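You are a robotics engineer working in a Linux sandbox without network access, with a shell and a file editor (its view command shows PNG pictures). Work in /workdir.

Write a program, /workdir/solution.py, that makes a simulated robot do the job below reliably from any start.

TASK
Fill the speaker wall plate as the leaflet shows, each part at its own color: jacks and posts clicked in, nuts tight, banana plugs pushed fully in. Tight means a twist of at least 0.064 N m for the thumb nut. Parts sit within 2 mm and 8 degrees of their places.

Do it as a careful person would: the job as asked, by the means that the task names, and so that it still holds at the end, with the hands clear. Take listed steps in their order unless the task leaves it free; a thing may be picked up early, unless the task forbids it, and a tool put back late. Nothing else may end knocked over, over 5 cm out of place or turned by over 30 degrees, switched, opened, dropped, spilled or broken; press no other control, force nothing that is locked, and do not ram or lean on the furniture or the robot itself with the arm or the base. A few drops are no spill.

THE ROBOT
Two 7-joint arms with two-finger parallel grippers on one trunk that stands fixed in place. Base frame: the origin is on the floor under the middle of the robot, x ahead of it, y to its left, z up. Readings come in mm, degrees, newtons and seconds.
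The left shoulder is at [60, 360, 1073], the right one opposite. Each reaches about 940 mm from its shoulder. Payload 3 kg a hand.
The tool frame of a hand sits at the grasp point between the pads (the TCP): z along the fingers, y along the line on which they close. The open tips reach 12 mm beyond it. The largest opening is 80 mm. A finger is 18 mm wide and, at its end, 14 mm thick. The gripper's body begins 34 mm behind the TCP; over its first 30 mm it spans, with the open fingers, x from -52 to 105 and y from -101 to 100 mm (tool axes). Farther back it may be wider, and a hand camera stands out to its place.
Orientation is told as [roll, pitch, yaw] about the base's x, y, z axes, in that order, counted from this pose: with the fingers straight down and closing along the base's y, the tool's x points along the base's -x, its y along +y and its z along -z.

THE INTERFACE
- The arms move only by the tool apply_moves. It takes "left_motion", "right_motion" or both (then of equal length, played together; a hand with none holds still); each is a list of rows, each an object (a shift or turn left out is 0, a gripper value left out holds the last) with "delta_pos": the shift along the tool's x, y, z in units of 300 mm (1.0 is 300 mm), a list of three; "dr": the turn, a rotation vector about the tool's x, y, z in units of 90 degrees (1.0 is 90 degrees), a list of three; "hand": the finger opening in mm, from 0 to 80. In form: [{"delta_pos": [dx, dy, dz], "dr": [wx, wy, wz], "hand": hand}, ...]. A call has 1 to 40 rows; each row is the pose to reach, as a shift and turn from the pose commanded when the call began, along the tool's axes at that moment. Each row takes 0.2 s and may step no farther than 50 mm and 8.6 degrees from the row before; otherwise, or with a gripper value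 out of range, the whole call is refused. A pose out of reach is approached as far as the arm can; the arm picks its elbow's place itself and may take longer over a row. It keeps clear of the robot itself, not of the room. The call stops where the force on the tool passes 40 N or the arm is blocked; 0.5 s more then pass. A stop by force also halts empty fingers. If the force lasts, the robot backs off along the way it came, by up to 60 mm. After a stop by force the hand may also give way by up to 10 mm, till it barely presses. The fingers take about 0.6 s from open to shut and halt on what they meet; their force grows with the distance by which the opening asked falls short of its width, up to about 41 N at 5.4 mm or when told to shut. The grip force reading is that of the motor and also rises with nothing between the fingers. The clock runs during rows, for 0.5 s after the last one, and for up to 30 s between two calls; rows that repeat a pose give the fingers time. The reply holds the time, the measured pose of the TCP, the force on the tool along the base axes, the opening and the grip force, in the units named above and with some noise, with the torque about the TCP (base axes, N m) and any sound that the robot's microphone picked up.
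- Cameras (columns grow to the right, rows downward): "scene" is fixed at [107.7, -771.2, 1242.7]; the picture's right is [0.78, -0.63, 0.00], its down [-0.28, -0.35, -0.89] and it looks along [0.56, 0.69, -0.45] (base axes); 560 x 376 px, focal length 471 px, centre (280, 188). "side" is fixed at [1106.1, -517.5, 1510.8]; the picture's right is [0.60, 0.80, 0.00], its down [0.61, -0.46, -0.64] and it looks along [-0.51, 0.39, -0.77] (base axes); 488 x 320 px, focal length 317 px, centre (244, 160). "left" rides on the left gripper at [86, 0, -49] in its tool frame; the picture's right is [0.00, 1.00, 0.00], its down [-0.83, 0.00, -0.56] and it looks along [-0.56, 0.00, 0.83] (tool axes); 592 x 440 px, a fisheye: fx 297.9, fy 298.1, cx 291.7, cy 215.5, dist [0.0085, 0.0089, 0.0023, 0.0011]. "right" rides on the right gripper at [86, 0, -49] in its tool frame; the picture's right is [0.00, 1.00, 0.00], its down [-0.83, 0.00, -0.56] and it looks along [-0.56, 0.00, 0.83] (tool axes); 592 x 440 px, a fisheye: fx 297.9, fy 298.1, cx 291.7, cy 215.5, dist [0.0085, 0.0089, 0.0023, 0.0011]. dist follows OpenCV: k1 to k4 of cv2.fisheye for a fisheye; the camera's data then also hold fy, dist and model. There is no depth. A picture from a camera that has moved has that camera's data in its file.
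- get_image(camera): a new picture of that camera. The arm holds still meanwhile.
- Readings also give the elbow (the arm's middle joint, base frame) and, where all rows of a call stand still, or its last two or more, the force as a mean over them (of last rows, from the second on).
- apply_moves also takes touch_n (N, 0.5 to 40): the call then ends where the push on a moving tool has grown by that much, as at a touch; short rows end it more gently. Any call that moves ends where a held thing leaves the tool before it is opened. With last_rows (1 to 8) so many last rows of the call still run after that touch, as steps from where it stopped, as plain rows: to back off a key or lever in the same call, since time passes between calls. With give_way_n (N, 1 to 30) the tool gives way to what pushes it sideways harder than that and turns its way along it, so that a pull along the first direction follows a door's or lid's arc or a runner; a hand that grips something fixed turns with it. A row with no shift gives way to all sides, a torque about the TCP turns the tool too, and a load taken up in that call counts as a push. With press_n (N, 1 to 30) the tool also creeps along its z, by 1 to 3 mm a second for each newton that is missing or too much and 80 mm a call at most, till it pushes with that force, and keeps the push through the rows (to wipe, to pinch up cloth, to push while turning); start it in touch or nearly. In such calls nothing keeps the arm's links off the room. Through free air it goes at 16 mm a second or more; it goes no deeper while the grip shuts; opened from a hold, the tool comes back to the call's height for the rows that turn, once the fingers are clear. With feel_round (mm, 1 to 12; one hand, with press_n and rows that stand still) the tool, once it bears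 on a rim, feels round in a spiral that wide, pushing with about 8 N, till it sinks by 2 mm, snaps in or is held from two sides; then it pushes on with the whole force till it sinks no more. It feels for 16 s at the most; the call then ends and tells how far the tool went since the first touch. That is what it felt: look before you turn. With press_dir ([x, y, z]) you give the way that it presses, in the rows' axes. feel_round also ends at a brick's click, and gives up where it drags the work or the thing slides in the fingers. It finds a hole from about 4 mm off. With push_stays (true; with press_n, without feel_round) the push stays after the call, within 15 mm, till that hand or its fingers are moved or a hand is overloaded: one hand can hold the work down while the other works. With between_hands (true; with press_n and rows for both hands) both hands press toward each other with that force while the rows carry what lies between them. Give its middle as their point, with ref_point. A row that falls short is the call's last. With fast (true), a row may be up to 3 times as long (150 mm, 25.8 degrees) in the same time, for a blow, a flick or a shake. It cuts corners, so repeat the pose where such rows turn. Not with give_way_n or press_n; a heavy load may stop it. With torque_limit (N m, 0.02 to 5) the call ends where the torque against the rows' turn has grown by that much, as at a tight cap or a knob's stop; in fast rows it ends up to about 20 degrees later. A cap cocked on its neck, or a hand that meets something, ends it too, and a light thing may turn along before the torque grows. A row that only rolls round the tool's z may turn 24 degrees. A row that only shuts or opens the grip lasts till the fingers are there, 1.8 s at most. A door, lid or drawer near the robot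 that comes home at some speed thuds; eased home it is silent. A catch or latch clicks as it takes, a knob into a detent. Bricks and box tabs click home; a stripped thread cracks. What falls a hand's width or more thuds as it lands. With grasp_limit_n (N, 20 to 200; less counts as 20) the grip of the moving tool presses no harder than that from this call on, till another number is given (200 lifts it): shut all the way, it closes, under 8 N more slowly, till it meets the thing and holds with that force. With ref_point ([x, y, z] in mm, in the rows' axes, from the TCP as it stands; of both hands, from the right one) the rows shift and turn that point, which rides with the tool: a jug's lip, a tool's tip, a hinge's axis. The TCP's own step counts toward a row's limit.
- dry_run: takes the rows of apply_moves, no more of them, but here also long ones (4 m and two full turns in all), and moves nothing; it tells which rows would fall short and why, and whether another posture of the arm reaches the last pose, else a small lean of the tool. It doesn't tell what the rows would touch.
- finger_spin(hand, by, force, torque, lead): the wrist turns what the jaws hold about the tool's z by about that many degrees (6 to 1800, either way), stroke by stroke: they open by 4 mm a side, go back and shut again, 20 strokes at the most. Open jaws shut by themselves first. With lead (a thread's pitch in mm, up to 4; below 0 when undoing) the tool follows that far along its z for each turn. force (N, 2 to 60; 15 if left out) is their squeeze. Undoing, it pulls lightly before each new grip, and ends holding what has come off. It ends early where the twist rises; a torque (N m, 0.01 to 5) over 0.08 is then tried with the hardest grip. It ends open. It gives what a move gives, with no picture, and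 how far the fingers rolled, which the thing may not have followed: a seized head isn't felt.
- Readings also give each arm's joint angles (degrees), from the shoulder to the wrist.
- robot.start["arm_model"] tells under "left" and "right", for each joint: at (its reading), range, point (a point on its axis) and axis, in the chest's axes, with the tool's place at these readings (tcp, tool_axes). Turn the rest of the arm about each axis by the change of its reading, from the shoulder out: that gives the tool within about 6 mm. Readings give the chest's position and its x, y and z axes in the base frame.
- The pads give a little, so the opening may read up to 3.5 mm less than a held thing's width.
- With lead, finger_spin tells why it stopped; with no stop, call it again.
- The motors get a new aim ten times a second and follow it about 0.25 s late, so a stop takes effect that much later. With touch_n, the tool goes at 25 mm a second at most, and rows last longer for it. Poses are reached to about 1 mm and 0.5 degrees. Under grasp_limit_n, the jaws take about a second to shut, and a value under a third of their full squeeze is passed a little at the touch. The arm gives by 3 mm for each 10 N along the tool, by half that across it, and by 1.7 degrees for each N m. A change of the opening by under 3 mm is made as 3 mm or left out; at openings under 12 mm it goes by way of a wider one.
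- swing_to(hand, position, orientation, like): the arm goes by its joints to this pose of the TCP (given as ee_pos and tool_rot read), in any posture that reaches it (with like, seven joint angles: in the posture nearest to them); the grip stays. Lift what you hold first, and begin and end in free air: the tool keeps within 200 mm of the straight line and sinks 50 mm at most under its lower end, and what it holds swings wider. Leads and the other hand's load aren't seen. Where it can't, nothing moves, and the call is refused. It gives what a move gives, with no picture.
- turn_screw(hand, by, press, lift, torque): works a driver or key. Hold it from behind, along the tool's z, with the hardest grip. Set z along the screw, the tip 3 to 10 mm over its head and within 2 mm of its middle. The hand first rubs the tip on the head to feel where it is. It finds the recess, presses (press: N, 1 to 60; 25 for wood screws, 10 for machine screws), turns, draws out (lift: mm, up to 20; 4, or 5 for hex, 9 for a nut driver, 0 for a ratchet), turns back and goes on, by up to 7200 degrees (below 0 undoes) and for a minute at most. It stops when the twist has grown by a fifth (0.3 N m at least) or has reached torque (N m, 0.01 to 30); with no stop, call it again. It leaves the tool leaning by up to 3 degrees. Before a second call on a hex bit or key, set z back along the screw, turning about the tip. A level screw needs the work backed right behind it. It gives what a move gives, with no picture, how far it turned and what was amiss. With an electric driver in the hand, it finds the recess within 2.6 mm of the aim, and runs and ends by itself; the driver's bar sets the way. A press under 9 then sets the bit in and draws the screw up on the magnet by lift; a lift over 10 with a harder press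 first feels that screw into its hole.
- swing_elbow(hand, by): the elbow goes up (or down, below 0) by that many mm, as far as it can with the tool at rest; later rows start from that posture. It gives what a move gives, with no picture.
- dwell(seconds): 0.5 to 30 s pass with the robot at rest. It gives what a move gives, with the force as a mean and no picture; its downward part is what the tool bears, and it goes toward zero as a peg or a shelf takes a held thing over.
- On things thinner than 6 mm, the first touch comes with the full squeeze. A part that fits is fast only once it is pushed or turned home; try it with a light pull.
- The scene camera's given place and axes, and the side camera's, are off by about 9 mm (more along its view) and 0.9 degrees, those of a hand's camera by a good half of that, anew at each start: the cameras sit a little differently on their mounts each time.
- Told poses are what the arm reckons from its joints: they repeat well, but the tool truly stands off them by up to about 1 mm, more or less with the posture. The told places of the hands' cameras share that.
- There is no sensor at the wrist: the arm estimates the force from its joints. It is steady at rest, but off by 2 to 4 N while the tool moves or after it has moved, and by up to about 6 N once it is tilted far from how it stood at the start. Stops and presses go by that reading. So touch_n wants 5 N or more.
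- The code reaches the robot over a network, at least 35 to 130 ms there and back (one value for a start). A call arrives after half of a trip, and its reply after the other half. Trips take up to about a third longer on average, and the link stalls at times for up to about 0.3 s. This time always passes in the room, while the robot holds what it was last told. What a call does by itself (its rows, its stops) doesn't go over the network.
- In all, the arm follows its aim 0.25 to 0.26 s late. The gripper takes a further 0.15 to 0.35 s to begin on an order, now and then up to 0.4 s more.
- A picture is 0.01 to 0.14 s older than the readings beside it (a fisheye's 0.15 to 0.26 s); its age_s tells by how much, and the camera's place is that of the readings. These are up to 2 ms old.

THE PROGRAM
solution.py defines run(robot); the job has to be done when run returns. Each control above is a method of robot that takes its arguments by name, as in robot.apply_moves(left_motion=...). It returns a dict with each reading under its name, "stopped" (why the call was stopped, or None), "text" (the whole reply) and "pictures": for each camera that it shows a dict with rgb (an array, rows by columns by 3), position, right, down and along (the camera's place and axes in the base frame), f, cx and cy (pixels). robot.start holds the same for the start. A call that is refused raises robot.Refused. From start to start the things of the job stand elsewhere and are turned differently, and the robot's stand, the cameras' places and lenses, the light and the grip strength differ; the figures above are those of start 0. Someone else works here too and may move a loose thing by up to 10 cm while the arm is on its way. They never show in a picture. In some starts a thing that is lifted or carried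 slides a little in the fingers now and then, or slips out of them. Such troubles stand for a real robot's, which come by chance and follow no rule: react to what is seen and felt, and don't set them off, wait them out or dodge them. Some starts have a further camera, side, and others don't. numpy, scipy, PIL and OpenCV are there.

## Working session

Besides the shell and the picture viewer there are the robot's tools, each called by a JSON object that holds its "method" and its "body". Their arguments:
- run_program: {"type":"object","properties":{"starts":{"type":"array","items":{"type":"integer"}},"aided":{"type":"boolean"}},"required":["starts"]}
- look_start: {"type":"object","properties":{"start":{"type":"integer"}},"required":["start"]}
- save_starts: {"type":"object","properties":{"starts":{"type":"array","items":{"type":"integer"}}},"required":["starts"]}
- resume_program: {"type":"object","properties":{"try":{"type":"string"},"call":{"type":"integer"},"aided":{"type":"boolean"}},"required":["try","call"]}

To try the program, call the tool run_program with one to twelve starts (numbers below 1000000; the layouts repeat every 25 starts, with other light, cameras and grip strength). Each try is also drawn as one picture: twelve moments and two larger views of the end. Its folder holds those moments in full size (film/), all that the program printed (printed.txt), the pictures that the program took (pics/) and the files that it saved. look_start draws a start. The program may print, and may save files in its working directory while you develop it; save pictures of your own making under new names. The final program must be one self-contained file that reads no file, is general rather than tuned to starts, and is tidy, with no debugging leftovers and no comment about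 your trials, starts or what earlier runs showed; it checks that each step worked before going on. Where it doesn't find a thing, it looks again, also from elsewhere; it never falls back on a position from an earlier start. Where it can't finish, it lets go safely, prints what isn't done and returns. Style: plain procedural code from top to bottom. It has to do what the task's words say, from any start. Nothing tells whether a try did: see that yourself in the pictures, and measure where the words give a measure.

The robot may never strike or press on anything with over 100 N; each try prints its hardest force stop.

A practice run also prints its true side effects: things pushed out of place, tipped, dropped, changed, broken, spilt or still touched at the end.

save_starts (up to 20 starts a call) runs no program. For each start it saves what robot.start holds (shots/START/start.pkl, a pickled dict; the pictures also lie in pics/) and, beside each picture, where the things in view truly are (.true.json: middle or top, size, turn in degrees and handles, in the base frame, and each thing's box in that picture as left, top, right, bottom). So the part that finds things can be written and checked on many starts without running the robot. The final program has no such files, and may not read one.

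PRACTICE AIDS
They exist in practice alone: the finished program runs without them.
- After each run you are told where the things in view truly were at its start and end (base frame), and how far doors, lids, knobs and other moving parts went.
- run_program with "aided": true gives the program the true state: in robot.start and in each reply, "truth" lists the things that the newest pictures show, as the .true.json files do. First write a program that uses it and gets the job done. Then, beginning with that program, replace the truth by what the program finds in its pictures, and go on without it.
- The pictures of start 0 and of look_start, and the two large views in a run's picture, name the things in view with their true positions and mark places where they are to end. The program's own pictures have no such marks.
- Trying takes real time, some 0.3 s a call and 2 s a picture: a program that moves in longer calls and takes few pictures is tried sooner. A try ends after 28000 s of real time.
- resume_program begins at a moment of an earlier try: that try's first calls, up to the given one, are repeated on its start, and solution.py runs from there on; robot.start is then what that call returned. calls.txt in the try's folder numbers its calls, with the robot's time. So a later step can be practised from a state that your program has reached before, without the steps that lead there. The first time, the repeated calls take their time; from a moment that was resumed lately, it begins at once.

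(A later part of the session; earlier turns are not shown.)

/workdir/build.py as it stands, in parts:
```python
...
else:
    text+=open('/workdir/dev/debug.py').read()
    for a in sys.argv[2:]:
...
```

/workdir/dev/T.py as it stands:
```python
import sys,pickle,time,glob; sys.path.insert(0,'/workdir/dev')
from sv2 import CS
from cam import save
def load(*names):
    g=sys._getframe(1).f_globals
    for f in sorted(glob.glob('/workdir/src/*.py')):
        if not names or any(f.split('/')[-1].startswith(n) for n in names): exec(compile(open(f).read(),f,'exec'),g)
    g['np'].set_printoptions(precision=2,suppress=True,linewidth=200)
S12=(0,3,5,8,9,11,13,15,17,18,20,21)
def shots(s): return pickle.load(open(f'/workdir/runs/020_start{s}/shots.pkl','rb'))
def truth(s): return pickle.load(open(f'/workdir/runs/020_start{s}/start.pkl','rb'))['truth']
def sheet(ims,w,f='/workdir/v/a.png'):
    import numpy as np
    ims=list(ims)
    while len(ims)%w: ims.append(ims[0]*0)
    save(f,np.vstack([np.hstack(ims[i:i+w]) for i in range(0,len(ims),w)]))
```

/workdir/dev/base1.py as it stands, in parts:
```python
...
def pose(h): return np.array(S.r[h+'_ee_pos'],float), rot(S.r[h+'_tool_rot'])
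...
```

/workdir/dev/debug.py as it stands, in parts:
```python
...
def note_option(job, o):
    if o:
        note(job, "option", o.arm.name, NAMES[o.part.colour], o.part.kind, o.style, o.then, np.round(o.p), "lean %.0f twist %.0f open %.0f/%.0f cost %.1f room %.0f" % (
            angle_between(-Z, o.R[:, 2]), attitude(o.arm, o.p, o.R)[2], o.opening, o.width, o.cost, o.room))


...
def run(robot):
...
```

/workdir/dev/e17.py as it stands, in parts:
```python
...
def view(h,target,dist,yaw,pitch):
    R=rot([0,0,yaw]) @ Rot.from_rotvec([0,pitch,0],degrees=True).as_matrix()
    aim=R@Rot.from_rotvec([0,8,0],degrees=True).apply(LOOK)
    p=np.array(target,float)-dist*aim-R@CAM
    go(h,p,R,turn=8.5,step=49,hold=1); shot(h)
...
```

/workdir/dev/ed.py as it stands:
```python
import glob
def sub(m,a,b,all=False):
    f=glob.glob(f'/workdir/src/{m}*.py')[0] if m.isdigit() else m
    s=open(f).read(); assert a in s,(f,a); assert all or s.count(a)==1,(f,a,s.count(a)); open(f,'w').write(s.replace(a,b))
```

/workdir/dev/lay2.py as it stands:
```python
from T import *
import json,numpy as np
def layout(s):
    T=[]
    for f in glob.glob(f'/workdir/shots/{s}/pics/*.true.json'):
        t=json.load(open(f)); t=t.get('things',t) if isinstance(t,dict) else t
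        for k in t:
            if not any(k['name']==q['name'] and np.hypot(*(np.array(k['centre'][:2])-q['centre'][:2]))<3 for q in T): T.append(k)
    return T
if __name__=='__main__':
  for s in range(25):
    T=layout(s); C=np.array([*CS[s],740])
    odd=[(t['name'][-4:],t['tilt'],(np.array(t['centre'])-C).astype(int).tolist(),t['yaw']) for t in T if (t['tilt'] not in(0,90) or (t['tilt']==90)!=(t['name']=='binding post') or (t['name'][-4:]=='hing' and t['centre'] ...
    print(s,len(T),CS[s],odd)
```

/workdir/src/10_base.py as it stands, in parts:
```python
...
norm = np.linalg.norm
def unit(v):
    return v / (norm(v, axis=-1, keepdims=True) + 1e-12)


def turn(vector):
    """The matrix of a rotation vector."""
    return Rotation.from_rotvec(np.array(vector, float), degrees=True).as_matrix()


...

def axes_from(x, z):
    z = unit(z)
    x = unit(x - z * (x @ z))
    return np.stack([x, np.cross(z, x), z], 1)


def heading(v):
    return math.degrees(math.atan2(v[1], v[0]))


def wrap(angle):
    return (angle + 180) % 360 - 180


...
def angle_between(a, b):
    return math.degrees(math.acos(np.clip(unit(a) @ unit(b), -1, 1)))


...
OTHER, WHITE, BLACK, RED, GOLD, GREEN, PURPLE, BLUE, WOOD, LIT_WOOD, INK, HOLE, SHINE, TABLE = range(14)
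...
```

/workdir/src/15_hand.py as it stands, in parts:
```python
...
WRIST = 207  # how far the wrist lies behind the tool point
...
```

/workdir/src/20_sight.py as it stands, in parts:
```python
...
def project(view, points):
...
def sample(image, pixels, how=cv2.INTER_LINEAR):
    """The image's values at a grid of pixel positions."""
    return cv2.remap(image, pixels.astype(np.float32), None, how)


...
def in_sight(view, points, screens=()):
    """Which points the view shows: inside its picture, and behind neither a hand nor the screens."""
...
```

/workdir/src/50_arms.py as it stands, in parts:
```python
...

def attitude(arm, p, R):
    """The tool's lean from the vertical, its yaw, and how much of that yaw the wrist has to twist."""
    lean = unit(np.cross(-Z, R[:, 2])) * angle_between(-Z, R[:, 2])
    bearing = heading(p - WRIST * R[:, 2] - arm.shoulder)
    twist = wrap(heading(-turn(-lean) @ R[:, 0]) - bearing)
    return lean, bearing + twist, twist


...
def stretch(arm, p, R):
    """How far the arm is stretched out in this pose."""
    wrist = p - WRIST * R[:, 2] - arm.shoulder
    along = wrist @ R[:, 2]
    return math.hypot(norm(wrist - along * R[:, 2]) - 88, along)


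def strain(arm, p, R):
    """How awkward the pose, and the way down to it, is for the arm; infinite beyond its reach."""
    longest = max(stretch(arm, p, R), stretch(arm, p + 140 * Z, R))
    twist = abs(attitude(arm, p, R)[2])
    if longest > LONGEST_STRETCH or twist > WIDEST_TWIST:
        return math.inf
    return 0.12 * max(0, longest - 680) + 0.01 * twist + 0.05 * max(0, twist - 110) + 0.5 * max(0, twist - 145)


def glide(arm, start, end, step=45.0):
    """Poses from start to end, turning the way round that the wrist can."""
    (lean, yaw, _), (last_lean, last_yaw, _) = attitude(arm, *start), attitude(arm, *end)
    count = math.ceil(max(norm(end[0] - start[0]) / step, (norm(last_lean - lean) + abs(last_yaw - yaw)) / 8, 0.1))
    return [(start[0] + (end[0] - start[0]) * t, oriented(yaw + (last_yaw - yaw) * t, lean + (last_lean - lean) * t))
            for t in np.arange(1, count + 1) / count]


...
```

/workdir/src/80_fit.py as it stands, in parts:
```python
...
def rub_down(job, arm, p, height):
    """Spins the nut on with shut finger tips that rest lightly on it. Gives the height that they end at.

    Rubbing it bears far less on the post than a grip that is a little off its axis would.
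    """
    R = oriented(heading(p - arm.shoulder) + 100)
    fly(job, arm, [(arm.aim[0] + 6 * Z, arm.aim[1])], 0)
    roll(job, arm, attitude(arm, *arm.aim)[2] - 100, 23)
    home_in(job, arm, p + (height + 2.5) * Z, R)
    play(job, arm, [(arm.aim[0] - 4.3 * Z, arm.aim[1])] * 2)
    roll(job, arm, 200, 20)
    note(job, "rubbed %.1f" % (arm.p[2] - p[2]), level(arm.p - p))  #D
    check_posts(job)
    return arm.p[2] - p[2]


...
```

```bash
cd /workdir; dev/lg 034_start18 684 830 200 | grep -v " mv r 2 " | head -120; ls runs/034_start18 | tail -30; cat runs/034_start18/printed.txt
```

```text
684 t1384/2559 mv r 10 [ 509.7 -138.8 838. ] e [-0.1 0.2 -0.1] 0.3 F [0.7, 1.9, -0.7] o 0.0 
688 t1390/2569 mv r 11 [ 510.3 -139.1 832.2] e [ 0.5 -0.2 0.4] 0.3 F [0.9, 1.4, 2.7] o 0.0 
688 t1390/2569 rubbed -0.3 [ 0.41 -0.26 -0. ]
690 t1394/2573 mv r 6 [ 510.5 -139.1 837.8] e [ 0.5 -0.2 0.3] 0.2 F [2.2, 1.5, -2.2] o 25.1 
692 t1397/2576 mv r 1 [ 510. -138.6 829.3] e [0. 0.3 0.3] 0.1 F [1.7, 1.5, -0.1] o 16.9 {G20} 
693 t1399/2580 mv r 7 [ 509.9 -138.5 829.2] e [-0.1 0.4 0.2] 0.3 F [1.2, 1.5, -0.1] o 16.9 
695 t1402/2584 mv r 1 [ 509.9 -138.5 829.2] e [-0.1 0.4 0.2] 0.3 F [1.2, 1.7, -0.2] o 25.1 {G200} 
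696 t1404/2586 twist 0.01 [0.01 0.34 0. ]
697 t1406/2587 mv r 4 [ 510. -138.7 829. ] e [0.1 0.1 0.1] 0.1 F [1.4, 2.4, -0.6] o 25.1 
698 t1408/2589 mv r 1 [ 510. -138.7 829. ] e [0.1 0.1 0. ] 0.0 F [1.3, 2.4, -0.6] o 17.3 {G20} 
699 t1410/2593 mv r 7 [ 509.9 -138.5 829. ] e [-0. 0.3 0. ] 0.1 F [1.8, 2.3, 0.6] o 17.3 
701 t1413/2597 mv r 1 [ 509.9 -138.6 829. ] e [-0. 0.2 0. ] 0.1 F [1.7, 2.2, 0.5] o 25.3 {G200} 
702 t1415/2599 twist 0.00 [0.01 0.24 0. ]
703 t1417/2601 mv r 4 [ 509.2 -138.5 828.7] e [-0.7 0.3 -0.2] 0.2 F [0.6, 1.9, 0.1] o 25.3 
707 t1422/2607 mv r 1 [ 510.2 -138.4 827.2] e [ 0. 0.4 -0.5] 0.1 F [1.7, 1.3, 0.4] o 16.9 {G20} 
708 t1424/2612 mv r 7 [ 510.2 -138.4 827.2] e [ 0. 0.4 -0.5] 0.3 F [1.7, 0.7, -0.3] o 16.9 
710 t1428/2617 mv r 1 [ 510.3 -139.4 827.2] e [ 0.1 -0.6 -0.5] 0.4 F [1.2, 2.1, -0.8] o 25.1 {G200} 
711 t1430/2619 twist -0.04 [ 0.41 -0.56 -0. ]
714 t1434/2623 mv r 6 [ 509.8 -139.4 839.9] e [-0.5 -0.7 0.4] 0.2 F [2.3, 3.6, -1.4] o 0.0 
719 t1442/2632 mv r 11 [ 509.8 -139. 831.8] e [-0.2 -0. 0.9] 0.7 F [-0.3, 0.7, 2.3] o 0.0 
719 t1442/2632 rubbed -0.7 [-0.09 -0.16 -0. ]
721 t1446/2637 mv r 6 [ 509.4 -138.6 837. ] e [-0.3 0.2 0.3] 0.2 F [1.0, 2.4, 0.1] o 25.1 
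724 t1450/2641 mv r 1 [ 510. -138.7 828.2] e [0.1 0.1 0.2] 0.1 F [2.5, 1.7, -0.9] o 17.1 {G20} 
725 t1452/2645 mv r 7 [ 509.9 -138.6 828.1] e [-0. 0.2 0.1] 0.3 F [1.4, 2.5, -2.0] o 17.1 
727 t1456/2649 mv r 1 [ 509.9 -138.6 828.1] e [-0. 0.2 0.1] 0.3 F [1.1, 2.8, -2.0] o 25.1 {G200} 
728 t1458/2650 twist -0.01 [0.01 0.24 0. ]
729 t1459/2651 mv r 4 [ 510. -139. 828.3] e [ 0.1 -0.2 -0.2] 0.1 F [2.4, 2.1, 0.0] o 25.1 
730 t1461/2653 mv r 1 [ 509.9 -138.8 828.5] e [-0. 0.1 0.1] 0.1 F [1.8, 2.0, 0.1] o 17.3 {G20} 
731 t1463/2656 mv r 7 [ 509.8 -138.6 828.4] e [-0.1 0.3 0. ] 0.2 F [1.7, 1.7, -1.2] o 17.3 
733 t1467/2661 mv r 1 [ 509.8 -138.6 828.4] e [-0.1 0.3 0. ] 0.2 F [2.1, 1.3, -1.3] o 25.3 {G200} 
734 t1468/2662 twist 0.05 [-0.09 0.24 0. ]
735 t1470/2664 mv r 4 [ 509.7 -138.4 828.3] e [-0.2 0.4 -0.2] 0.1 F [1.5, 2.4, 0.5] o 25.3 
738 t1474/2668 mv r 1 [ 509.9 -138.8 827.9] e [-0. 0.1 0.2] 0.1 F [1.4, 1.0, -0.2] o 17.1 {G20} 
739 t1476/2672 mv r 7 [ 509.8 -138.6 827.9] e [-0.1 0.3 0.2] 0.3 F [0.6, 0.7, -0.2] o 16.9 
741 t1480/2676 mv r 1 [ 510.7 -139.2 828. ] e [ 0.8 -0.3 0.4] 0.3 F [0.8, 2.4, -0.9] o 25.1 {G200} 
742 t1482/2678 twist -0.01 [ 0.81 -0.36 0. ]
743 t1483/2680 SETBACK the nut does not come tight
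743 t1483/2680 STEP goals 8 held [None, None]
746 t1485/2684 marks 0.94 [ 0.92 -0.03 0.08] [ 0.01 -0. 0.04]
751 t1494/2691 mv r 12 [ 510. -138.3 832. ] e [0.1 0.4 4.7] 0.2 F [0.3, 1.1, -0.1] o 0.0 {T5} ["stop11 's line, as far along as the tool got"]
751 t1494/2691 top of nut -0.6
753 t1498/2695 mv r 6 [ 510. -138.5 837.4] e [ 0.1 -0.1 -0.4] 0.4 F [1.4, 1.1, -1.8] o 0.0 
756 t1503/2700 mv r 11 [ 509.7 -139.3 832. ] e [-0.3 -0.5 0.3] 0.3 F [0.4, 1.4, 0.5] o 0.0 
756 t1503/2700 rubbed -0.6 [-0.26 -0.5 -0. ]
758 t1507/2704 mv r 6 [ 509.8 -139.2 837.7] e [-0.3 -0.1 0.2] 0.3 F [2.4, 2.5, 0.6] o 25.1 
762 t1512/2710 mv r 1 [ 509.5 -139.1 827.6] e [-0.4 -0.4 -0.1] 0.4 F [1.4, 1.2, 0.0] o 17.3 {G20} 
763 t1514/2715 mv r 7 [ 509.5 -138.8 827.7] e [-0.4 -0.1 0. ] 0.5 F [1.7, 1.3, -0.1] o 16.9 
765 t1518/2720 mv r 1 [ 509.5 -138.8 827.7] e [-0.4 -0.1 0. ] 0.5 F [1.5, 1.3, -0.1] o 25.1 {G200} 
766 t1520/2722 twist -0.01 [-0.46 0. 0. ]
767 t1521/2724 mv r 4 [ 510.2 -139.6 828.2] e [ 0.2 -0.8 -0.5] 0.4 F [2.1, 2.9, -0.5] o 25.1 
771 t1527/2730 mv r 1 [ 509.4 -139.1 827.2] e [-0.4 0.1 0.1] 0.1 F [0.1, 3.6, -1.8] o 17.3 {G20} 
772 t1529/2734 mv r 7 [ 509.3 -138.9 827.4] e [-0.5 0.3 0.3] 0.1 F [0.5, 2.8, -1.6] o 16.9 
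774 t1532/2740 mv r 1 [ 509.3 -138.9 827.4] e [-0.5 0.3 0.3] 0.1 F [1.1, 2.2, -1.9] o 25.1 {G200} 
775 t1534/2741 twist -0.05 [-0.66 -0.1 0. ]
776 t1536/2743 mv r 4 [ 510.1 -139. 828.4] e [ 0.1 -0.2 -0.3] 0.4 F [1.6, 1.7, -0.7] o 25.1 
777 t1537/2745 mv r 1 [ 510. -138.8 828.3] e [-0. 0.1 -0.2] 0.4 F [1.4, 1.7, -0.8] o 17.3 {G20} 
778 t1540/2749 mv r 7 [ 509.9 -138.7 828.4] e [-0.1 0.2 -0.1] 0.3 F [0.6, 1.7, -1.2] o 16.9 
780 t1543/2755 mv r 1 [ 509.9 -138.7 828.4] e [-0.1 0.2 -0.1] 0.2 F [0.6, 1.8, -1.2] o 25.1 {G200} 
781 t1545/2757 twist -0.05 [-0.06 0.1 0. ]
784 t1550/2762 mv r 6 [ 509.9 -138.7 840.8] e [-0.1 0.1 0.3] 0.2 F [0.7, 1.3, -0.3] o 0.0 
787 t1556/2769 mv r 11 [ 510. -138.6 831.8] e [ 0.1 0.1 -0.2] 0.2 F [0.7, 3.2, -1.9] o 0.0 
787 t1556/2769 rubbed -0.8 [ 0.04 0.2 -0. ]
789 t1559/2772 mv r 6 [ 509.9 -138.8 838.2] e [-0. -0.2 0.2] 0.3 F [1.7, 1.6, -0.2] o 25.1 
792 t1563/2776 mv r 1 [ 509.9 -138.6 827.8] e [-0. 0.1 -0.1] 0.1 F [3.0, 2.1, -0.4] o 17.3 {G20} 
793 t1566/2780 mv r 7 [ 509.7 -138.6 827.8] e [-0.2 0.1 -0.1] 0.1 F [1.0, 2.0, -0.8] o 16.9 
795 t1569/2786 mv r 1 [ 509.7 -138.6 827.8] e [-0.2 0.1 -0.1] 0.1 F [1.3, 1.5, -1.0] o 25.1 {G200} 
796 t1571/2787 twist -0.05 [-0.26 0.2 0. ]
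797 t1573/2789 mv r 4 [ 509.6 -138.6 828.9] e [-0.4 0.2 0.4] 0.2 F [1.6, 2.1, -0.6] o 25.1 
799 t1575/2791 mv r 1 [ 509.9 -138.5 827.8] e [-0. 0.2 -0.1] 0.1 F [0.3, 2.5, -0.4] o 17.3 {G20} 
800 t1578/2795 mv r 7 [ 510. -138.5 827.9] e [0.1 0.2 0. ] 0.3 F [0.5, 1.7, -0.2] o 16.9 
802 t1581/2801 mv r 1 [ 510. -138.5 827.9] e [0.1 0.2 0. ] 0.2 F [0.3, 1.6, -0.3] o 25.1 {G200} 
803 t1583/2802 twist -0.04 [0.04 0.3 0. ]
804 t1585/2804 mv r 4 [ 510.2 -139. 828.6] e [ 0.2 -0.2 0.1] 0.2 F [2.2, 1.1, -1.8] o 25.1 
805 t1586/2806 mv r 1 [ 510.2 -139. 828.7] e [ 0.1 -0.1 0.2] 0.1 F [-0.4, 2.0, -1.3] o 17.3 {G20} 
806 t1589/2809 mv r 7 [ 510.3 -138.8 828.7] e [0.2 0.1 0.2] 0.2 F [-1.2, 3.2, 1.2] o 16.9 
808 t1592/2814 mv r 1 [ 510.8 -139. 828.7] e [ 0.7 -0.1 0.2] 0.2 F [0.2, 1.7, -0.6] o 25.1 {G200} 
809 t1594/2816 twist -0.05 [ 0.84 -0.2 0. ]
812 t1599/2820 mv r 6 [ 510.7 -139.3 840.7] e [ 0.5 -0.3 0.2] 0.3 F [1.9, 1.9, -1.7] o 0.0 
815 t1605/2826 mv r 11 [ 509.6 -138.5 831.9] e [-0.4 0.3 0.2] 0.3 F [0.2, 2.6, -0.5] o 0.0 
815 t1605/2826 rubbed -0.7 [-0.36 0.3 -0. ]
817 t1608/2829 mv r 6 [ 510.3 -138.7 837.5] e [ 0.2 0.1 -0. ] 0.3 F [2.4, 1.3, -1.1] o 25.1 
819 t1611/2832 mv r 1 [ 510. -138.6 829.3] e [-0.1 0.1 0.4] 0.1 F [0.1, 2.0, -1.3] o 16.9 {G20} 
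820 t1613/2835 mv r 7 [ 509.7 -138.7 829.4] e [-0.4 0. 0.5] 0.2 F [1.9, 1.0, -0.8] o 16.7 
822 t1616/2841 mv r 1 [ 509.7 -138.7 829.4] e [-0.4 0. 0.5] 0.2 F [1.6, 1.0, -1.1] o 24.9 {G200} 
823 t1618/2843 twist 0.02 [-0.26 0.1 0. ]
824 t1620/2844 mv r 4 [ 509.9 -138.5 828.3] e [-0.1 0.3 -0.3] 0.1 F [1.0, 1.2, 0.1] o 24.9 
825 t1621/2846 mv r 1 [ 510. -138.7 828.3] e [ 0.1 -0. -0.2] 0.1 F [1.0, 0.4, -0.1] o 17.3 {G20} 
826 t1623/2850 mv r 7 [ 509.7 -138.8 828.3] e [-0.2 -0.1 -0.2] 0.1 F [2.0, 2.2, 0.6] o 16.9 
828 t1627/2855 mv r 1 [ 509.7 -138.8 828.3] e [-0.2 -0.1 -0.2] 0.3 F [2.4, 1.8, 0.5] o 25.1 {G200} 
829 t1628/2856 twist -0.05 [-0.26 0. 0. ]
830 t1630/2857 mv r 4 [ 510.4 -138.7 828.9] e [0.4 0.1 0.3] 0.2 F [0.9, 0.7, -1.6] o 25.1 
v0407.pkl
v0409.pkl
v0411.pkl
v0413.pkl
v0415.pkl
v0417.pkl
v0419.pkl
v0421.pkl
v0423.pkl
v0426.pkl
v0428.pkl
v0437.pkl
v0447.pkl
v0458.pkl
v0460.pkl
v0467.pkl
v0469.pkl
v0476.pkl
v0478.pkl
v0485.pkl
v0487.pkl
v0501.pkl
v0503.pkl
v0512.pkl
v0522.pkl
v0534.pkl
v0536.pkl
v0545.pkl
v0557.pkl
v0746.pkl
the post is no longer between the fingers
the right hand met something 17 mm before its aim
the right hand met something 17 mm before its aim
the right hand met something 17 mm before its aim
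the nut does not come tight
stopped by the real-time guard
```

```bash
cd /workdir/dev; cat V.py | head -50; python3 - <<'E'
import pickle
for n in (545,557,746):
    d=pickle.load(open(f'/workdir/runs/034_start18/v{n:04d}.pkl','rb'))
    print(n, d['joints'])
    for t in d['truth']:
        if abs(t['centre'][0]-510)<8 and abs(t['centre'][1]+138)<8: print({k:v for k,v in t.items() if k not in('box',)})
E
grep -n heard ../runs/034_start18/log.txt | cut -c1-220
```

```text
from T import *
load()
def note(*a): pass
def unflat(d): 
    p=part_at(d['kind'],d['colour'],d['p'],d['R']); vars(p).update({k:v for k,v in d.items()}); return p
def getview(f):
    d=pickle.load(open(f,'rb')); v=tint(view_of(d['picture'],d['correction']),d['light'])
    arms=[Record(**a) for a in d['arms']]
    for a in arms: a.held=unflat(a.held) if a.held else None
    v.arm=next(a for a in arms if a.name==d['arm']); v.arms=arms; v.arm.light=d['light']
    v.screens=[hand_body(a) for a in arms if a is v.arm or not a.parked]; v.d=d
    v.fitted=[unflat(p) for p in d['fitted']]; v.loose=[unflat(p) for p in d['loose']]
    v.kit=body(FIXTURES,*d['kit']) if d['kit'] else None
    return v
def show(v,things,c=None,half=60,k=4,found=True,cols=((255,255,0),(0,255,255),(255,0,255))):
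    c=project(v,things[0].p if c is None else c); o=np.round(c-half).astype(int)
    im=cv2.warpAffine(v.rgb,np.array([[k,0,-k*o[0]+(k-1)/2],[0,k,-k*o[1]+(k-1)/2]],float),(2*half*k,2*half*k),flags=cv2.INTER_CUBIC)
    for t,col in zip(things,cols):
        loc,_=outline(t,v.eye,0.8); P=loc@t.R.T+t.p; s=in_sight(v,P,[t])
        for u in (project(v,P[s])-o)*k+(k-1)/2: cv2.circle(im,tuple(int(round(x)) for x in u),1,col,-1)
    return im
545 [33.2, 13.6, -6.7, 137.4, 3.5, 29.3, 3.2]
{'name': 'insulating bushing', 'centre': [510.0, -138.0, 786.0], 'size': [21.0, 21.0, 14.0], 'yaw': 60.0, 'tilt': 0, 'foot_top_z': [778.0, 793.0]}
{'name': 'binding post', 'centre': [510.0, -138.0, 794.0], 'size': [17.0, 17.0, 45.0], 'yaw': -114.0, 'tilt': 0, 'foot_top_z': [771.0, 816.0]}
{'name': 'thumb nut', 'centre': [510.0, -138.0, 846.0], 'size': [17.0, 17.0, 17.0], 'yaw': -16.0, 'tilt': 1, 'foot_top_z': [838.0, 855.0]}
557 [33.3, 13.0, -6.8, 137.6, 3.7, 29.4, 8.0]
{'name': 'insulating bushing', 'centre': [510.0, -138.0, 786.0], 'size': [21.0, 21.0, 14.0], 'yaw': 60.0, 'tilt': 0, 'foot_top_z': [778.0, 793.0]}
{'name': 'binding post', 'centre': [510.0, -138.0, 794.0], 'size': [17.0, 17.0, 45.0], 'yaw': -114.0, 'tilt': 0, 'foot_top_z': [771.0, 816.0]}
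{'name': 'thumb nut', 'centre': [510.0, -138.0, 814.0], 'size': [17.0, 17.0, 17.0], 'yaw': -15.0, 'tilt': 0, 'foot_top_z': [805.0, 822.0]}
746 [58.3, 15.3, -30.7, 137.2, 15.9, 30.4, -0.6]
{'name': 'insulating bushing', 'centre': [510.0, -138.0, 786.0], 'size': [21.0, 21.0, 14.0], 'yaw': 60.0, 'tilt': 0, 'foot_top_z': [778.0, 793.0]}
{'name': 'binding post', 'centre': [510.0, -138.0, 794.0], 'size': [17.0, 17.0, 45.0], 'yaw': -114.0, 'tilt': 0, 'foot_top_z': [771.0, 816.0]}
{'name': 'thumb nut', 'centre': [510.0, -138.0, 811.0], 'size': [17.0, 17.0, 17.0], 'yaw': -11.0, 'tilt': 0, 'foot_top_z': [802.0, 819.0]}
120:105 t311/988   mv r 14 [ 482.5 -191.7  813.3] e [ 0.5  0.5 12.6] 0.5 F [-1.3, 0.7, 4.8] o 0.0 {'touch_n': 28} ['heard: snap', "stopped in row 13 (right hand): the force on the tool changed by as much as was asked; th
179:159 t421/1155   mv l 14 [ 451.5 -191.4  813.5] e [ 1.2 -3.  12.9] 0.6 F [-1.0, 2.9, 23.8] o 0.0 {'touch_n': 28} ['heard: snap']
240:215 t534/1329   mv r 15 [ 517.3 -191.3  806.2] e [ 2.   1.7 13.1] 0.7 F [0.6, 1.3, 3.2] o 0.0 {'touch_n': 28} ['heard: snap', "stopped in row 14 (right hand): the force on the tool changed by as much as was asked; th
396:351 t774/1716   mv r 11 [ 509.3 -138.8  816.7] e [ 1.9  1.5 11.6] 0.7 F [0.9, -0.1, 0.4] o 8.4 {'touch_n': 26} ['heard: snap', "stopped in row 11 (right hand): the force on the tool changed by as much as was asked; t
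419:371 t813/1778   mv l 11 [ 461.5 -241.5  816.7] e [ 1.5 -2.1 12.6] 0.7 F [-2.2, 4.5, 24.6] o 8.4 {'touch_n': 26} ['heard: snap']
436:387 t845/1826   mv r 24 [348.2 -58.1 920.1] e [ 11.   28.5 139.7] 12.4 F [1.3, 2.1, -0.5] o 0.0  ['heard: thud', 'stopped in row 17 (right hand): the held thing left the tool; the commanded pose is now the measured o
498:451 t974/2024   mv l 11 [ 462.  -138.8  816.8] e [ 1.9 -2.  13.1] 1.0 F [-1.0, 2.4, 25.5] o 8.4 {'touch_n': 26} ['heard: snap']
582:528 t1112/2203   mv r 11 [ 510.1 -242.2  816.4] e [ 3.6  1.1 11. ] 0.8 F [3.4, 4.6, 23.7] o 8.4 {'touch_n': 26} ['heard: snap']
```

```bash
cd /workdir; grep -l finger_spin runs/*/calls.txt; for r in $(grep -l finger_spin runs/*/calls.txt); do d=$(dirname $r); echo == $d; grep -i "spin\|heard" $d/log.txt $d/printed.txt 2>/dev/null| cut -d: -f2- | cut -c1-330 | head -12; done
```

```text
runs/007_start8/calls.txt
runs/008_start22/calls.txt
runs/009_start22/calls.txt
runs/010_start22/calls.txt
runs/014_start22/calls.txt
== runs/007_start8
63 finger_spin r [ 510.5 -141.8  815.2]  F [-0.5, -0.6, 0.6] Tz 0.02 o 28.4 0.0 t 141.1 rt 218 ['fingers rolled: 1010.0', 'strokes: 7']
65 finger_spin r [ 510.  -142.6  815.5]  F [-1.3, 0.5, 0.4] Tz 0.09 o 28.4 0.0 t 201.1 rt 308 ['fingers rolled: 900.0', 'strokes: 6']
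== runs/008_start22
34 finger_spin r [ 709.8 -243.   832.9]  F [0.6, 0.8, -0.3] Tz -0.05 o 27.7 0.1 t 120.1 rt 267 ['fingers rolled: 720.0', 'strokes: 6']
36 finger_spin r [ 708.9 -242.8  833.3]  F [0.7, 0.0, 0.5] Tz -0.04 o 27.7 0.1 t 169.8 rt 366 ['fingers rolled: 720.0', 'strokes: 6']
== runs/009_start22
25 finger_spin r [ 709.  -243.   819.4]  F [0.1, 0.0, 0.5] Tz 0.06 o 28.1 0.0 t 122.1 rt 179 ['fingers rolled: 360.0', 'strokes: 4']
28 finger_spin r [ 709.9 -242.5  819.9]  F [0.3, 0.5, -1.0] Tz -0.01 o 28.1 0.0 t 151.8 rt 239 ['fingers rolled: 360.0', 'strokes: 4']
30 finger_spin r [ 710.1 -241.7  819.5]  F [0.2, 1.3, -0.3] Tz 0.2 o 28.1 0.1 t 180.1 rt 287 ['fingers rolled: 360.0', 'strokes: 4']
32 finger_spin r [ 709.  -241.   819.7]  F [0.9, 0.1, -0.1] Tz -0.01 o 28.1 0.0 t 208.6 rt 348 ['fingers rolled: 360.0', 'strokes: 4']
34 finger_spin r [ 709.6 -242.   820.6]  F [0.9, 0.7, -0.9] Tz -0.06 o 28.1 0.0 t 237.2 rt 412 ['fingers rolled: 360.0', 'strokes: 4']
36 finger_spin r [ 708.8 -242.3  820.7]  F [0.1, -0.1, -0.1] Tz 0.04 o 28.1 0.2 t 265.1 rt 474 ['fingers rolled: 360.0', 'strokes: 4']
== runs/010_start22
13 touch r [ 710.1 -242.3  815.2] err [-0.1 -0.1 15.2] [0. 0. 0.] F [-2.1, 0.2, -2.4] Tz -0.02 o 8.2 38.5 t 47.7 rt 39 ['heard: snap', "stopped in row 6 (right hand): the force on the tool changed by as much as was asked; the commanded pose now lies on the row's line, as far along as the tool got"]
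33 finger_spin r [ 710.3 -242.2  819.8]  F [0.4, 0.3, 0.4] Tz -0.01 o 17.2 19.4 t 84.6 rt 132 ['heard: pop', 'fingers rolled: 252.0', 'strokes: 3', 'stopped: it has come off its thread and is still held']
35 finger_spin r [ 710.1 -243.2  819.9]  F [-0.7, -0.1, 0.0] Tz -0.02 o 17.2 18.8 t 97.3 rt 162 ['fingers rolled: 40.0', 'strokes: 2', 'stopped: it has come off its thread and is still held']
37 finger_spin r [ 710.  -243.1  820.4]  F [-0.3, 1.6, -0.8] Tz 0.02 o 17.2 19.2 t 113.2 rt 206 ['fingers rolled: 234.0', 'strokes: 3', 'stopped: it has come off its thread and is still held']
39 finger_spin r [ 710.1 -243.2  820.2]  F [-0.1, 0.9, 0.1] Tz 0.01 o 17.2 19.0 t 128.5 rt 245 ['fingers rolled: 159.0', 'strokes: 3', 'stopped: it has come off its thread and is still held']
41 finger_spin r [ 709.8 -243.8  821.2]  F [-0.2, 0.3, -0.7] Tz 0.01 o 28.1 0.0 t 156.5 rt 306 ['fingers rolled: 360.0', 'strokes: 4']
== runs/014_start22
3 finger_spin r [ 709.9 -242.2  819.6]  F [0.0, 0.2, -0.5] Tz 0.04 o 28.1 0.1 t 88.7 rt 37 ['fingers rolled: 240.0', 'strokes: 3']
5 finger_spin r [ 709.8 -241.8  819.5]  F [0.4, 0.0, -1.4] Tz 0.04 o 17.0 19.3 t 92.5 rt 47 ['heard: pop', 'fingers rolled: 11.0', 'strokes: 1', 'stopped: it has come off its thread and is still held']
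heard: pop
```

```bash
cd /workdir/dev; cat T.py; cat t18.py; cat t19.py; cat t12.py; ls ../runs/034_start22 | grep -c pkl; df -h /workdir | tail -1
```

```text
import sys,pickle,time,glob; sys.path.insert(0,'/workdir/dev')
from sv2 import CS
from cam import save
def load(*names):
    g=sys._getframe(1).f_globals
    for f in sorted(glob.glob('/workdir/src/*.py')):
        if not names or any(f.split('/')[-1].startswith(n) for n in names): exec(compile(open(f).read(),f,'exec'),g)
    g['np'].set_printoptions(precision=2,suppress=True,linewidth=200)
S12=(0,3,5,8,9,11,13,15,17,18,20,21)
def shots(s): return pickle.load(open(f'/workdir/runs/020_start{s}/shots.pkl','rb'))
def truth(s): return pickle.load(open(f'/workdir/runs/020_start{s}/start.pkl','rb'))['truth']
def sheet(ims,w,f='/workdir/v/a.png'):
    import numpy as np
    ims=list(ims)
    while len(ims)%w: ims.append(ims[0]*0)
    save(f,np.vstack([np.hstack(ims[i:i+w]) for i in range(0,len(ims),w)]))
from T import *
from lay2 import layout
load()
import os
det={}
for f in 'ab': det.update(pickle.load(open(f'det{f}.pkl','rb')))
def mkjob(s):
    C=np.array([*CS[s],740.]); kit=body(FIXTURES,C,EYE)
    arms=[Record(name=n,shoulder=np.array([60,y,1073.])) for n,y in(('left',360),('right',-360))]
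    goals=[Record(kind='jack',colour=c,hole=h) for c,h in zip((PURPLE,BLUE,GREEN),JACK_HOLES)]+[Record(kind=k,colour=WHITE if k=='bushing' else RED if h[0]>0 else BLACK,hole=h) for k in list(KINDS)[1:] for h in POST_HOLES]
    job=Record(kit=kit,arms=arms,goals=goals,fitted=[],loose=[],doubt=0,chance=np.random.default_rng(0),edges=(np.array([-232,-600]),np.array([400,364])))
    job.bulky=[body([box(-10,285,60,214,WHITE,58)],C+[165,0,0],turn(27*Y)),body([box(0,150,150,56)],C+[10,-502,0],EYE)]
    if s in det:
        job.bulky=det[s][2]; job.loose=[part_at('jack',p.colour,p.p,p.R) for p in det[s][3] if p.kind=='jack']
    for t in layout(s):
        k={'binding post':'post','thumb nut':'nut','insulating bushing':'bushing','banana plug':'plug'}[t['name']]
        R=turn((t['yaw']+YAW)*Z)@turn(t['tilt']*Y); c=np.array(t['centre'],float)
        p=part_at(k,WHITE if k=='bushing' else RED,c-R[:,2]*{'post':.5,'nut':8.6,'bushing':.8,'plug':6.5}[k],R)
        if t['tilt']==90: p.p[2]=748.5
        job.loose.append(p)
    return job
YAW=180
if __name__=='__main__':
  for s in (0,8,13):
    for t in layout(s):
        if t['tilt']==90:
            p=min(det[s][3],key=lambda p:norm(p.p-t['centre'])); print(t['yaw'],round(heading(p.R[:,2])),end=' | ')
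from t18 import *
import t18
from collections import Counter
t18.can_travel=lambda *a:True
cnt=Counter()
for s in map(int,sys.argv[1].split(',')) if len(sys.argv)>1 else range(25):
    job=mkjob(s); t0=time.time(); o=[]
    for a in job.arms: a.R=DOWN
    for p in job.loose: p.share=p.match=1
    for k in KINDS:
      while any(p.kind==k for p in job.loose):
        parts=[p for p in job.loose if p.kind==k]
        pl=plan_pick(job,parts,job.arms)
        if pl is None:
            o+=[f'{k}{(middle_of(p)-job.kit.p).astype(int)[:2]}@{heading(p.R[:,2]):.0f} NONE' for p in parts]; job.loose=[p for p in job.loose if p.kind!=k]; continue
        part=pl.part; c=(middle_of(part)-job.kit.p).astype(int); job.loose=[p for p in job.loose if p is not part]
        room=clearance(pl.p,pl.R,pl.opening,[job.kit]+job.loose,740)
        cnt[part.kind,pl.then]+=1
        sk=math.degrees(math.asin(min(1,abs(pl.R[:,1]@part.R[:,2]))))
        if (pl.then=='move' and (15<sk<75 or pl.cost>45)) or pl.room<0 or (pl.then=='fit' and pl.cost>10): o.append(f"{part.kind}{c[0]},{c[1]} {pl.arm.name[0]} {pl.then[:4]}/{pl.style[:3]} sk{sk:.0f} lean{angle_between(-Z,pl.R[:,2]):.0f} tw{attitude(pl.arm,pl.p,pl.R)[2]:.0f} room{room:.1f}/{pl.room:.0f} o{pl.opening:.0f}/{pl.width:.0f}")
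    print(s,'%.0fs'%(time.time()-t0),' | '.join(o),flush=True)
print(cnt)
from fs import *
from lay2 import layout
ALL=[('jack',c) for c in(GREEN,PURPLE,BLUE)]+[('bushing',WHITE)]+[(k,c) for k in('post','nut','plug') for c in(RED,BLACK)]
TN={'binding post':'post','thumb nut':'nut','insulating bushing':'bushing','banana plug':'plug'}
MID={'post':.5,'nut':8.6,'bushing':.8,'plug':6.5}
ims=[]; out={}
for s in map(int,sys.argv[1].split(',')):
    V,kit=tinted(s); t0=time.time(); (lo,hi),bulky=surroundings(V,kit); t1=time.time()
    l2,h2=np.maximum(lo+3,[-260,-450]),np.minimum(hi+2,[280,400])
    region=level_grid(kit.p+kit.R@[*(l2+h2)/2,0],*(h2-l2)/2,2.5,kit.R)
    parts=detect(V,kit,[kit,*bulky],l2,h2,ALL); out[s]=(kit,(lo,hi),bulky,parts,[g for g,_ in detect.guesses])
    msg=[]; errs=[]
    for t in layout(s):
        k=TN[t['name']]; c=np.array(t['centre']); cand=[p for p in parts if p.kind==k]
        p=min(cand,key=lambda p:norm(p.p-c),default=None); e=p.p+p.R[:,2]*MID[k]-c if p else np.ones(3)*99
        tilt=math.degrees(math.acos(p.R[2,2])) if p else 0
        if norm(e)>2 or abs(tilt-t['tilt'])>5: msg.append(f"{k}{(c-kit.p).astype(int)} e{e} tilt {tilt:.0f}/{t['tilt']}")
        else: errs.append(e)
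    rest=[g for g,_ in detect.guesses if all(distance_to(p,middle_of(g)[None])[0]>4 for p in parts)]
    print(s,len(parts),'t %.1f %.1f'%(t1-t0,time.time()-t1),'n',len(detect.guesses),'minshare %.2f minmatch %.2f'%(min(p.share for p in parts),min(p.match for p in parts)),'false %.2f'%max([g.share for g in rest]+[-1]),'err',np.mean(errs,0),np.std(errs,0),msg)
    L=layout(s)
    print('    extra',[(p.kind,NAMES[p.colour],(p.p-kit.p).astype(int).tolist(),'%.0f %.2f %.2f'%(angle_between(p.R[:,2],Z),p.share,p.match)) for p in parts if min(norm(p.p[:2]-t['centre'][:2]) for t in L)>9])
    g=level_grid(kit.p+[40,-40,0],300,460,2); acc=[]
    im=np.zeros((*g.shape[:2],3)); w=np.zeros(g.shape[:2])+1e-9
    for v in V:
        k=in_sight(v,g)*(unit(v.eye-g)[...,2]/norm(v.eye-g,axis=2)*200)**8; im+=sample(v.rgb,project(v,g))*k[...,None]; w+=k
    im=(im/w[...,None]).astype(np.uint8)
    for b in bulky+parts:
        P,_=outline(b,b.p+[0,0,1e4],.5); P=P@b.R.T+b.p; q=((P-g[0,0])/2).round().astype(int); q=q[(q[:,0]>=0)&(q[:,0]<g.shape[0])&(q[:,1]>=0)&(q[:,1]<g.shape[1])]
        for a in q: cv2.circle(im,(int(a[1]),int(a[0])),0 if hasattr(b,'kind') else 1,(255,255,0) if hasattr(b,'kind') else (255,0,255),-1)
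    ims.append(im[::-1,::-1])
sheet(ims,min(4,len(ims))); pickle.dump(out,open('det%s.pkl'%sys.argv[2],'wb'))
141
/dev/vda        252G  3.1G   79G   4% /
```

```bash
cd /workdir/dev; cp -r ../src ../src_034; python3 - <<'E'
from ed import sub
sub('10','''    return Rotation.from_rotvec(np.array(vector, float), degrees=True).as_matrix()''','''    return cv2.Rodrigues(np.radians(vector, dtype=float))[0]''')
sub('10','''    return math.degrees(math.acos(np.clip(unit(a) @ unit(b), -1, 1)))''','''    return math.degrees(math.acos(max(-1, min(1, a @ b / math.sqrt((a @ a) * (b @ b))))))''')
sub('20','''    view.tints = maps
    return view
''','''    view.tints = np.uint8(maps * 255 + 0.5)
    return view


def tints_at(view, pixels):
    return np.stack([sample(tint, pixels) for tint in view.tints]) / np.float32(255)
''')
sub('20','''    tints = np.stack([sample(tint, lines) for tint in view.tints])''','''    tints = tints_at(view, lines)''')
sub('40','''    pixels = project(view, grid)
    tints = np.stack([sample(tint, pixels) for tint in view.tints])
''','''    tints = tints_at(view, project(view, grid))
''')
sub('40','''        pixels = project(view, grid)
        seen = in_sight(view, grid, screens) & (unit(view.eye - grid)[..., 2] > 0.4)
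        bare = np.maximum(bare, cv2.blur(sample(view.tints[TABLE], pixels) * seen, (2, 2)))
        white, count = white + sample(view.tints[WHITE], pixels) * seen, count + seen
''','''        seen = in_sight(view, grid, screens) & (unit(view.eye - grid)[..., 2] > 0.4)
        tints = tints_at(view, project(view, grid)) * seen
        bare = np.maximum(bare, cv2.blur(tints[TABLE], (2, 2)))
        white, count = white + tints[WHITE], count + seen
''')
sub('20','''    view.smooth = cv2.GaussianBlur(np.sqrt(view.rgb.astype(np.float32) * 255 + 500), (0, 0), 0.6)
''','''    view.smooth = np.uint16(200 * cv2.GaussianBlur(np.sqrt(view.rgb.astype(np.float32) * 255 + 500), (0, 0), 0.6))
''')
sub('20','''    slope = norm(4 * ndimage.gaussian_filter1d(sample(view.smooth, lines, cv2.INTER_CUBIC), 2, 1, 1), axis=2)''','''    slope = norm(ndimage.gaussian_filter1d(sample(view.smooth, lines, cv2.INTER_CUBIC) / 50, 2, 1, 1), axis=2)''')
sub('10','''norm = np.linalg.norm
''','''norm = np.linalg.norm
cv2.setNumThreads(1)
''')
E
cat > p1.py <<'E'
import cProfile,pstats,sys
sys.argv=['t19.py','22']
cProfile.run(open('t19.py').read(),'/tmp/p')
pstats.Stats('/tmp/p').sort_stats('cumtime').print_stats(28)
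E
python3 p1.py | cut -c1-170 | grep -v "^$" | head -45; cat fs.py | head -30; python3 -c "import numpy,scipy,cv2;print(numpy.__version__,scipy.__version__,cv2.__version__); numpy.show_config()" | grep -i "name\|[0-9]\.[0-9]*\.[0-9]" | head
```

```text
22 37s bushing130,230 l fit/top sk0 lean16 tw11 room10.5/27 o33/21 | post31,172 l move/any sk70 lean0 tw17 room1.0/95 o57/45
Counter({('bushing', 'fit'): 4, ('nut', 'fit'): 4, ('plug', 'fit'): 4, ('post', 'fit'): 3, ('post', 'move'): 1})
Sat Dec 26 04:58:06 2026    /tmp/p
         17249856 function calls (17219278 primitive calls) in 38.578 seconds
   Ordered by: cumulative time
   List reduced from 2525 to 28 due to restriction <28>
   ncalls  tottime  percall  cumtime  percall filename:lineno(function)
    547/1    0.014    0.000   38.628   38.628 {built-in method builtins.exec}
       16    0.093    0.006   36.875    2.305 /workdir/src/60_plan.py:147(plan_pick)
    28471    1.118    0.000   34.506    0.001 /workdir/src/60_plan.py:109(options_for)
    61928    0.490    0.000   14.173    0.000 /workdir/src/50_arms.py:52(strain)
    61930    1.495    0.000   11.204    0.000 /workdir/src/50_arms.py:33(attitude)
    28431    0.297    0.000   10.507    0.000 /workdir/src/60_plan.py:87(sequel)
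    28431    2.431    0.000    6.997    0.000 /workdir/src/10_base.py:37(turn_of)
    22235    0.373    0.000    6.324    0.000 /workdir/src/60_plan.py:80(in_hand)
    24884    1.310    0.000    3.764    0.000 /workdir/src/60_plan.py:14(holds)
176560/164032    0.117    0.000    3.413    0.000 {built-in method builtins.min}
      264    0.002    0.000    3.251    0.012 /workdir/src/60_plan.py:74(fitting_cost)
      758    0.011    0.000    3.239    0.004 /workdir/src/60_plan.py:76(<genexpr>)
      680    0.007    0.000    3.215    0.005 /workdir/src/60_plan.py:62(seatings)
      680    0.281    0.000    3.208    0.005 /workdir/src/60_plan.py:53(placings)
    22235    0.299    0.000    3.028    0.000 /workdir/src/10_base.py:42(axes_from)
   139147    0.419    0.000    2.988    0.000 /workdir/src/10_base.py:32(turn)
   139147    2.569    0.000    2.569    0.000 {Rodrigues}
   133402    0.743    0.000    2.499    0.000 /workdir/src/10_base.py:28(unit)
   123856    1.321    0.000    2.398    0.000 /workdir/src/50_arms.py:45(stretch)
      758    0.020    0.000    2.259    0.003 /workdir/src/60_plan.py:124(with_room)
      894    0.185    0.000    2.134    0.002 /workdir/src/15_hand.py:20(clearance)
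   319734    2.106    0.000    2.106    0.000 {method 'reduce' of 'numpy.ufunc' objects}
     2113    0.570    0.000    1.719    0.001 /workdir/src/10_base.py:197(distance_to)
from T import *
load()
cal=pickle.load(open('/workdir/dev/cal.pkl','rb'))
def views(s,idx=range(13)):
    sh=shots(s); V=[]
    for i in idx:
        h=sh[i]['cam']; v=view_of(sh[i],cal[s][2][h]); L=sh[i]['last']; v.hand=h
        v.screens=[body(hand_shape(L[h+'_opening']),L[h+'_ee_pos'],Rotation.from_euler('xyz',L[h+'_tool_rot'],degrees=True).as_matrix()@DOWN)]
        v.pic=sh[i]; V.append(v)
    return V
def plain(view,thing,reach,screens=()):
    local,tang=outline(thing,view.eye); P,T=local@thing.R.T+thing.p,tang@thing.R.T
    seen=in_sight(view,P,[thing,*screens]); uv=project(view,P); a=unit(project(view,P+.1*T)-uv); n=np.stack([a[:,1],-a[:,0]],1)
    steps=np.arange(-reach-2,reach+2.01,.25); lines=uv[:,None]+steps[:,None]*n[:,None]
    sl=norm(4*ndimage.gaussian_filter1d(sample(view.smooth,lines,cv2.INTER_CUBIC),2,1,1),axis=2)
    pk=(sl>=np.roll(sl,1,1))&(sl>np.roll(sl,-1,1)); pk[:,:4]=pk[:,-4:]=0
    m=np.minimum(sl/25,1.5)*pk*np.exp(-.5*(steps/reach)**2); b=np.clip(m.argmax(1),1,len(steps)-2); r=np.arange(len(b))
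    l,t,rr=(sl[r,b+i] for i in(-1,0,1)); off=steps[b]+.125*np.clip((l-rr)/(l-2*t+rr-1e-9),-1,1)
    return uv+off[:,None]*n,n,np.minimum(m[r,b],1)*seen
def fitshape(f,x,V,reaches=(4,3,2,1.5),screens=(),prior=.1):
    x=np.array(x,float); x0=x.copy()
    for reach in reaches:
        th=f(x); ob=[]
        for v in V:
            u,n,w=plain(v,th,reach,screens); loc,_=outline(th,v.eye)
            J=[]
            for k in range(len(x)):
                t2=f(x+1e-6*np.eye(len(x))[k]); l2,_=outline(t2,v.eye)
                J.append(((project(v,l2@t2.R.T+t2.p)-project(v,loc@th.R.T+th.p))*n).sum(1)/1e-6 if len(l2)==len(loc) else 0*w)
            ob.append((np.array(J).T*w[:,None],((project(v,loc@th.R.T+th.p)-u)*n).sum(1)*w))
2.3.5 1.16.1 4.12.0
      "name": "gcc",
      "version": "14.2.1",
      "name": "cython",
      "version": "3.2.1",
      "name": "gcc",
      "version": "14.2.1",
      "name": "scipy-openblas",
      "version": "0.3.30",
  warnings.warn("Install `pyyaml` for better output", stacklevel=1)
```

```bash
cd /workdir/dev; python3 - <<'E'
from ed import sub
import re,glob
sub('10','''def turn(vector):''','''def cross(a, b):
    return a[..., [1, 2, 0]] * b[..., [2, 0, 1]] - a[..., [2, 0, 1]] * b[..., [1, 2, 0]]


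def turn(vector):''')
sub('10','''    return v / (norm(v, axis=-1, keepdims=True) + 1e-12)''','''    return v / np.sqrt((v * v).sum(-1, keepdims=True) + 1e-24)''')
sub('10','''def axes_from(x, z):''','''def turn_between(R, other_R):
    return math.degrees(math.acos(max(-1, min(1, (np.vdot(R, other_R) - 1) / 2))))


def axes_from(x, z):''')
sub('10','np.stack([x, np.cross(z, x), z], 1)','np.array([x, np.cross(z, x), z]).T')
for f in glob.glob('../src/*.py'):
    s=open(f).read(); s=s.replace('np.cross(','cross(')
    s=re.sub(r'norm\(turn_of\(([\w.\[\]]+) @ ([\w.\[\]]+)\.T\)\)',r'turn_between(\1, \2)',s)
    open(f,'w').write(s)
sub('50','''def attitude(arm, p, R):
    """The tool's lean from the vertical, its yaw, and how much of that yaw the wrist has to twist."""
    lean = unit(cross(-Z, R[:, 2])) * angle_between(-Z, R[:, 2])
    bearing = heading(p - WRIST * R[:, 2] - arm.shoulder)
    twist = wrap(heading(-turn(-lean) @ R[:, 0]) - bearing)
    return lean, bearing + twist, twist
''','''def twist_of(arm, p, R):
    """How far the wrist has to twist for this pose."""
    return wrap(heading((R[1, 1] - R[0, 0], -R[1, 0] - R[0, 1])) - heading(p - WRIST * R[:, 2] - arm.shoulder))


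def attitude(arm, p, R):
    """The tool's lean from the vertical, and its yaw as the wrist gets to it."""
    lean = unit(cross(-Z, R[:, 2])) * angle_between(-Z, R[:, 2])
    return lean, heading(p - WRIST * R[:, 2] - arm.shoulder) + twist_of(arm, p, R)
''')
sub('50','math.hypot(norm(wrist - along * R[:, 2]) - 88, along)','math.hypot(math.sqrt(max(0, wrist @ wrist - along ** 2)) - 88, along)')
sub('50','twist = abs(attitude(arm, p, R)[2])','twist = abs(twist_of(arm, p, R))')
sub('50','(lean, yaw, _), (last_lean, last_yaw, _) =','(lean, yaw), (last_lean, last_yaw) =')
sub('80','attitude(arm, *arm.aim)[2]','twist_of(arm, *arm.aim)',all=True)
sub('debug.py','attitude(o.arm, o.p, o.R)[2]','twist_of(o.arm, o.p, o.R)')
sub('t19.py','attitude(pl.arm,pl.p,pl.R)[2]','twist_of(pl.arm,pl.p,pl.R)')
E
grep -n "turn_of\|turn_between" ../src/*.py | cut -c1-170; python3 p1.py | cut -c1-150 | grep -v "^$" | head -28
```

```text
../src/10_base.py:41:def turn_of(R):
../src/10_base.py:46:def turn_between(R, other_R):
../src/50_arms.py:76:        spin = turn_of(R0.T @ R)
../src/50_arms.py:93:            arm.aim = arm.p, nearest if turn_between(nearest, arm.R) < 1.2 else arm.R
../src/50_arms.py:103:        if norm(end[0] - start[0]) > 0.5 or turn_between(end[1], start[1]) > 0.5 or end is corners[-1]:
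../src/50_arms.py:107:    off, askew = arm.p - p, turn_of(arm.R @ R.T)
../src/50_arms.py:125:    if norm(level(p - p0)) < 25 and turn_between(R, R0) < 30:
../src/60_plan.py:120:                cost += 200 * max(0, 0.8 - part.share - part.match) + 0.01 * turn_between(R, arm.R)
../src/80_fit.py:12:    note(job, "marks %.2f" % marks.match, marks.p - job.kit.p, turn_of(marks.R @ job.kit.R.T))  #D
../src/80_fit.py:99:        options = [Record(p=p, R=R, cost=strain(arm, p, R) + 0.02 * turn_between(R, arm.R)) for R in poses]
22 10s bushing130,230 l fit/top sk0 lean16 tw11 room10.5/27 o33/21 | post31,172 l move/any sk70 lean0 tw17 room1.0/95 o57/45
Counter({('bushing', 'fit'): 4, ('nut', 'fit'): 4, ('plug', 'fit'): 4, ('post', 'fit'): 3, ('post', 'move'): 1})
Sat Dec 26 04:58:33 2026    /tmp/p
         4161147 function calls (4142811 primitive calls) in 11.302 seconds
   Ordered by: cumulative time
   List reduced from 2497 to 28 due to restriction <28>
   ncalls  tottime  percall  cumtime  percall filename:lineno(function)
    547/1    0.013    0.000   11.351   11.351 {built-in method builtins.exec}
       16    0.055    0.003    9.934    0.621 /workdir/src/60_plan.py:147(plan_pick)
    28471    0.337    0.000    7.624    0.000 /workdir/src/60_plan.py:109(options_for)
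    28431    0.147    0.000    3.002    0.000 /workdir/src/60_plan.py:87(sequel)
    24884    0.841    0.000    2.438    0.000 /workdir/src/60_plan.py:14(holds)
      757    0.014    0.000    2.243    0.003 /workdir/src/60_plan.py:124(with_room)
      893    0.146    0.000    2.159    0.002 /workdir/src/15_hand.py:20(clearance)
    61928    0.310    0.000    1.860    0.000 /workdir/src/50_arms.py:55(strain)
    22235    0.187    0.000    1.816    0.000 /workdir/src/60_plan.py:80(in_hand)
     2106    0.475    0.000    1.803    0.001 /workdir/src/10_base.py:205(distance_to)
   143965    1.522    0.000    1.522    0.000 {method 'reduce' of 'numpy.ufunc' objects}
    658/1    0.009    0.000    1.284    1.284 <frozen importlib._bootstrap>:1349(_find_and_load)
    656/1    0.006    0.000    1.283    1.283 <frozen importlib._bootstrap>:1304(_find_and_load_unlocked)
    629/1    0.005    0.000    1.283    1.283 <frozen importlib._bootstrap>:911(_load_unlocked)
    514/1    0.004    0.000    1.283    1.283 <frozen importlib._bootstrap_external>:1017(exec_module)
   1550/3    0.004    0.000    1.283    0.428 <frozen importlib._bootstrap>:480(_call_with_frames_removed)
        1    0.010    0.010    1.281    1.281 /workdir/dev/t18.py:1(<module>)
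   123856    0.884    0.000    0.981    0.000 /workdir/src/50_arms.py:48(stretch)
    17323    0.012    0.000    0.980    0.000 {method 'max' of 'numpy.ndarray' objects}
        1    0.013    0.013    0.940    0.940 /workdir/dev/T.py:4(load)
```

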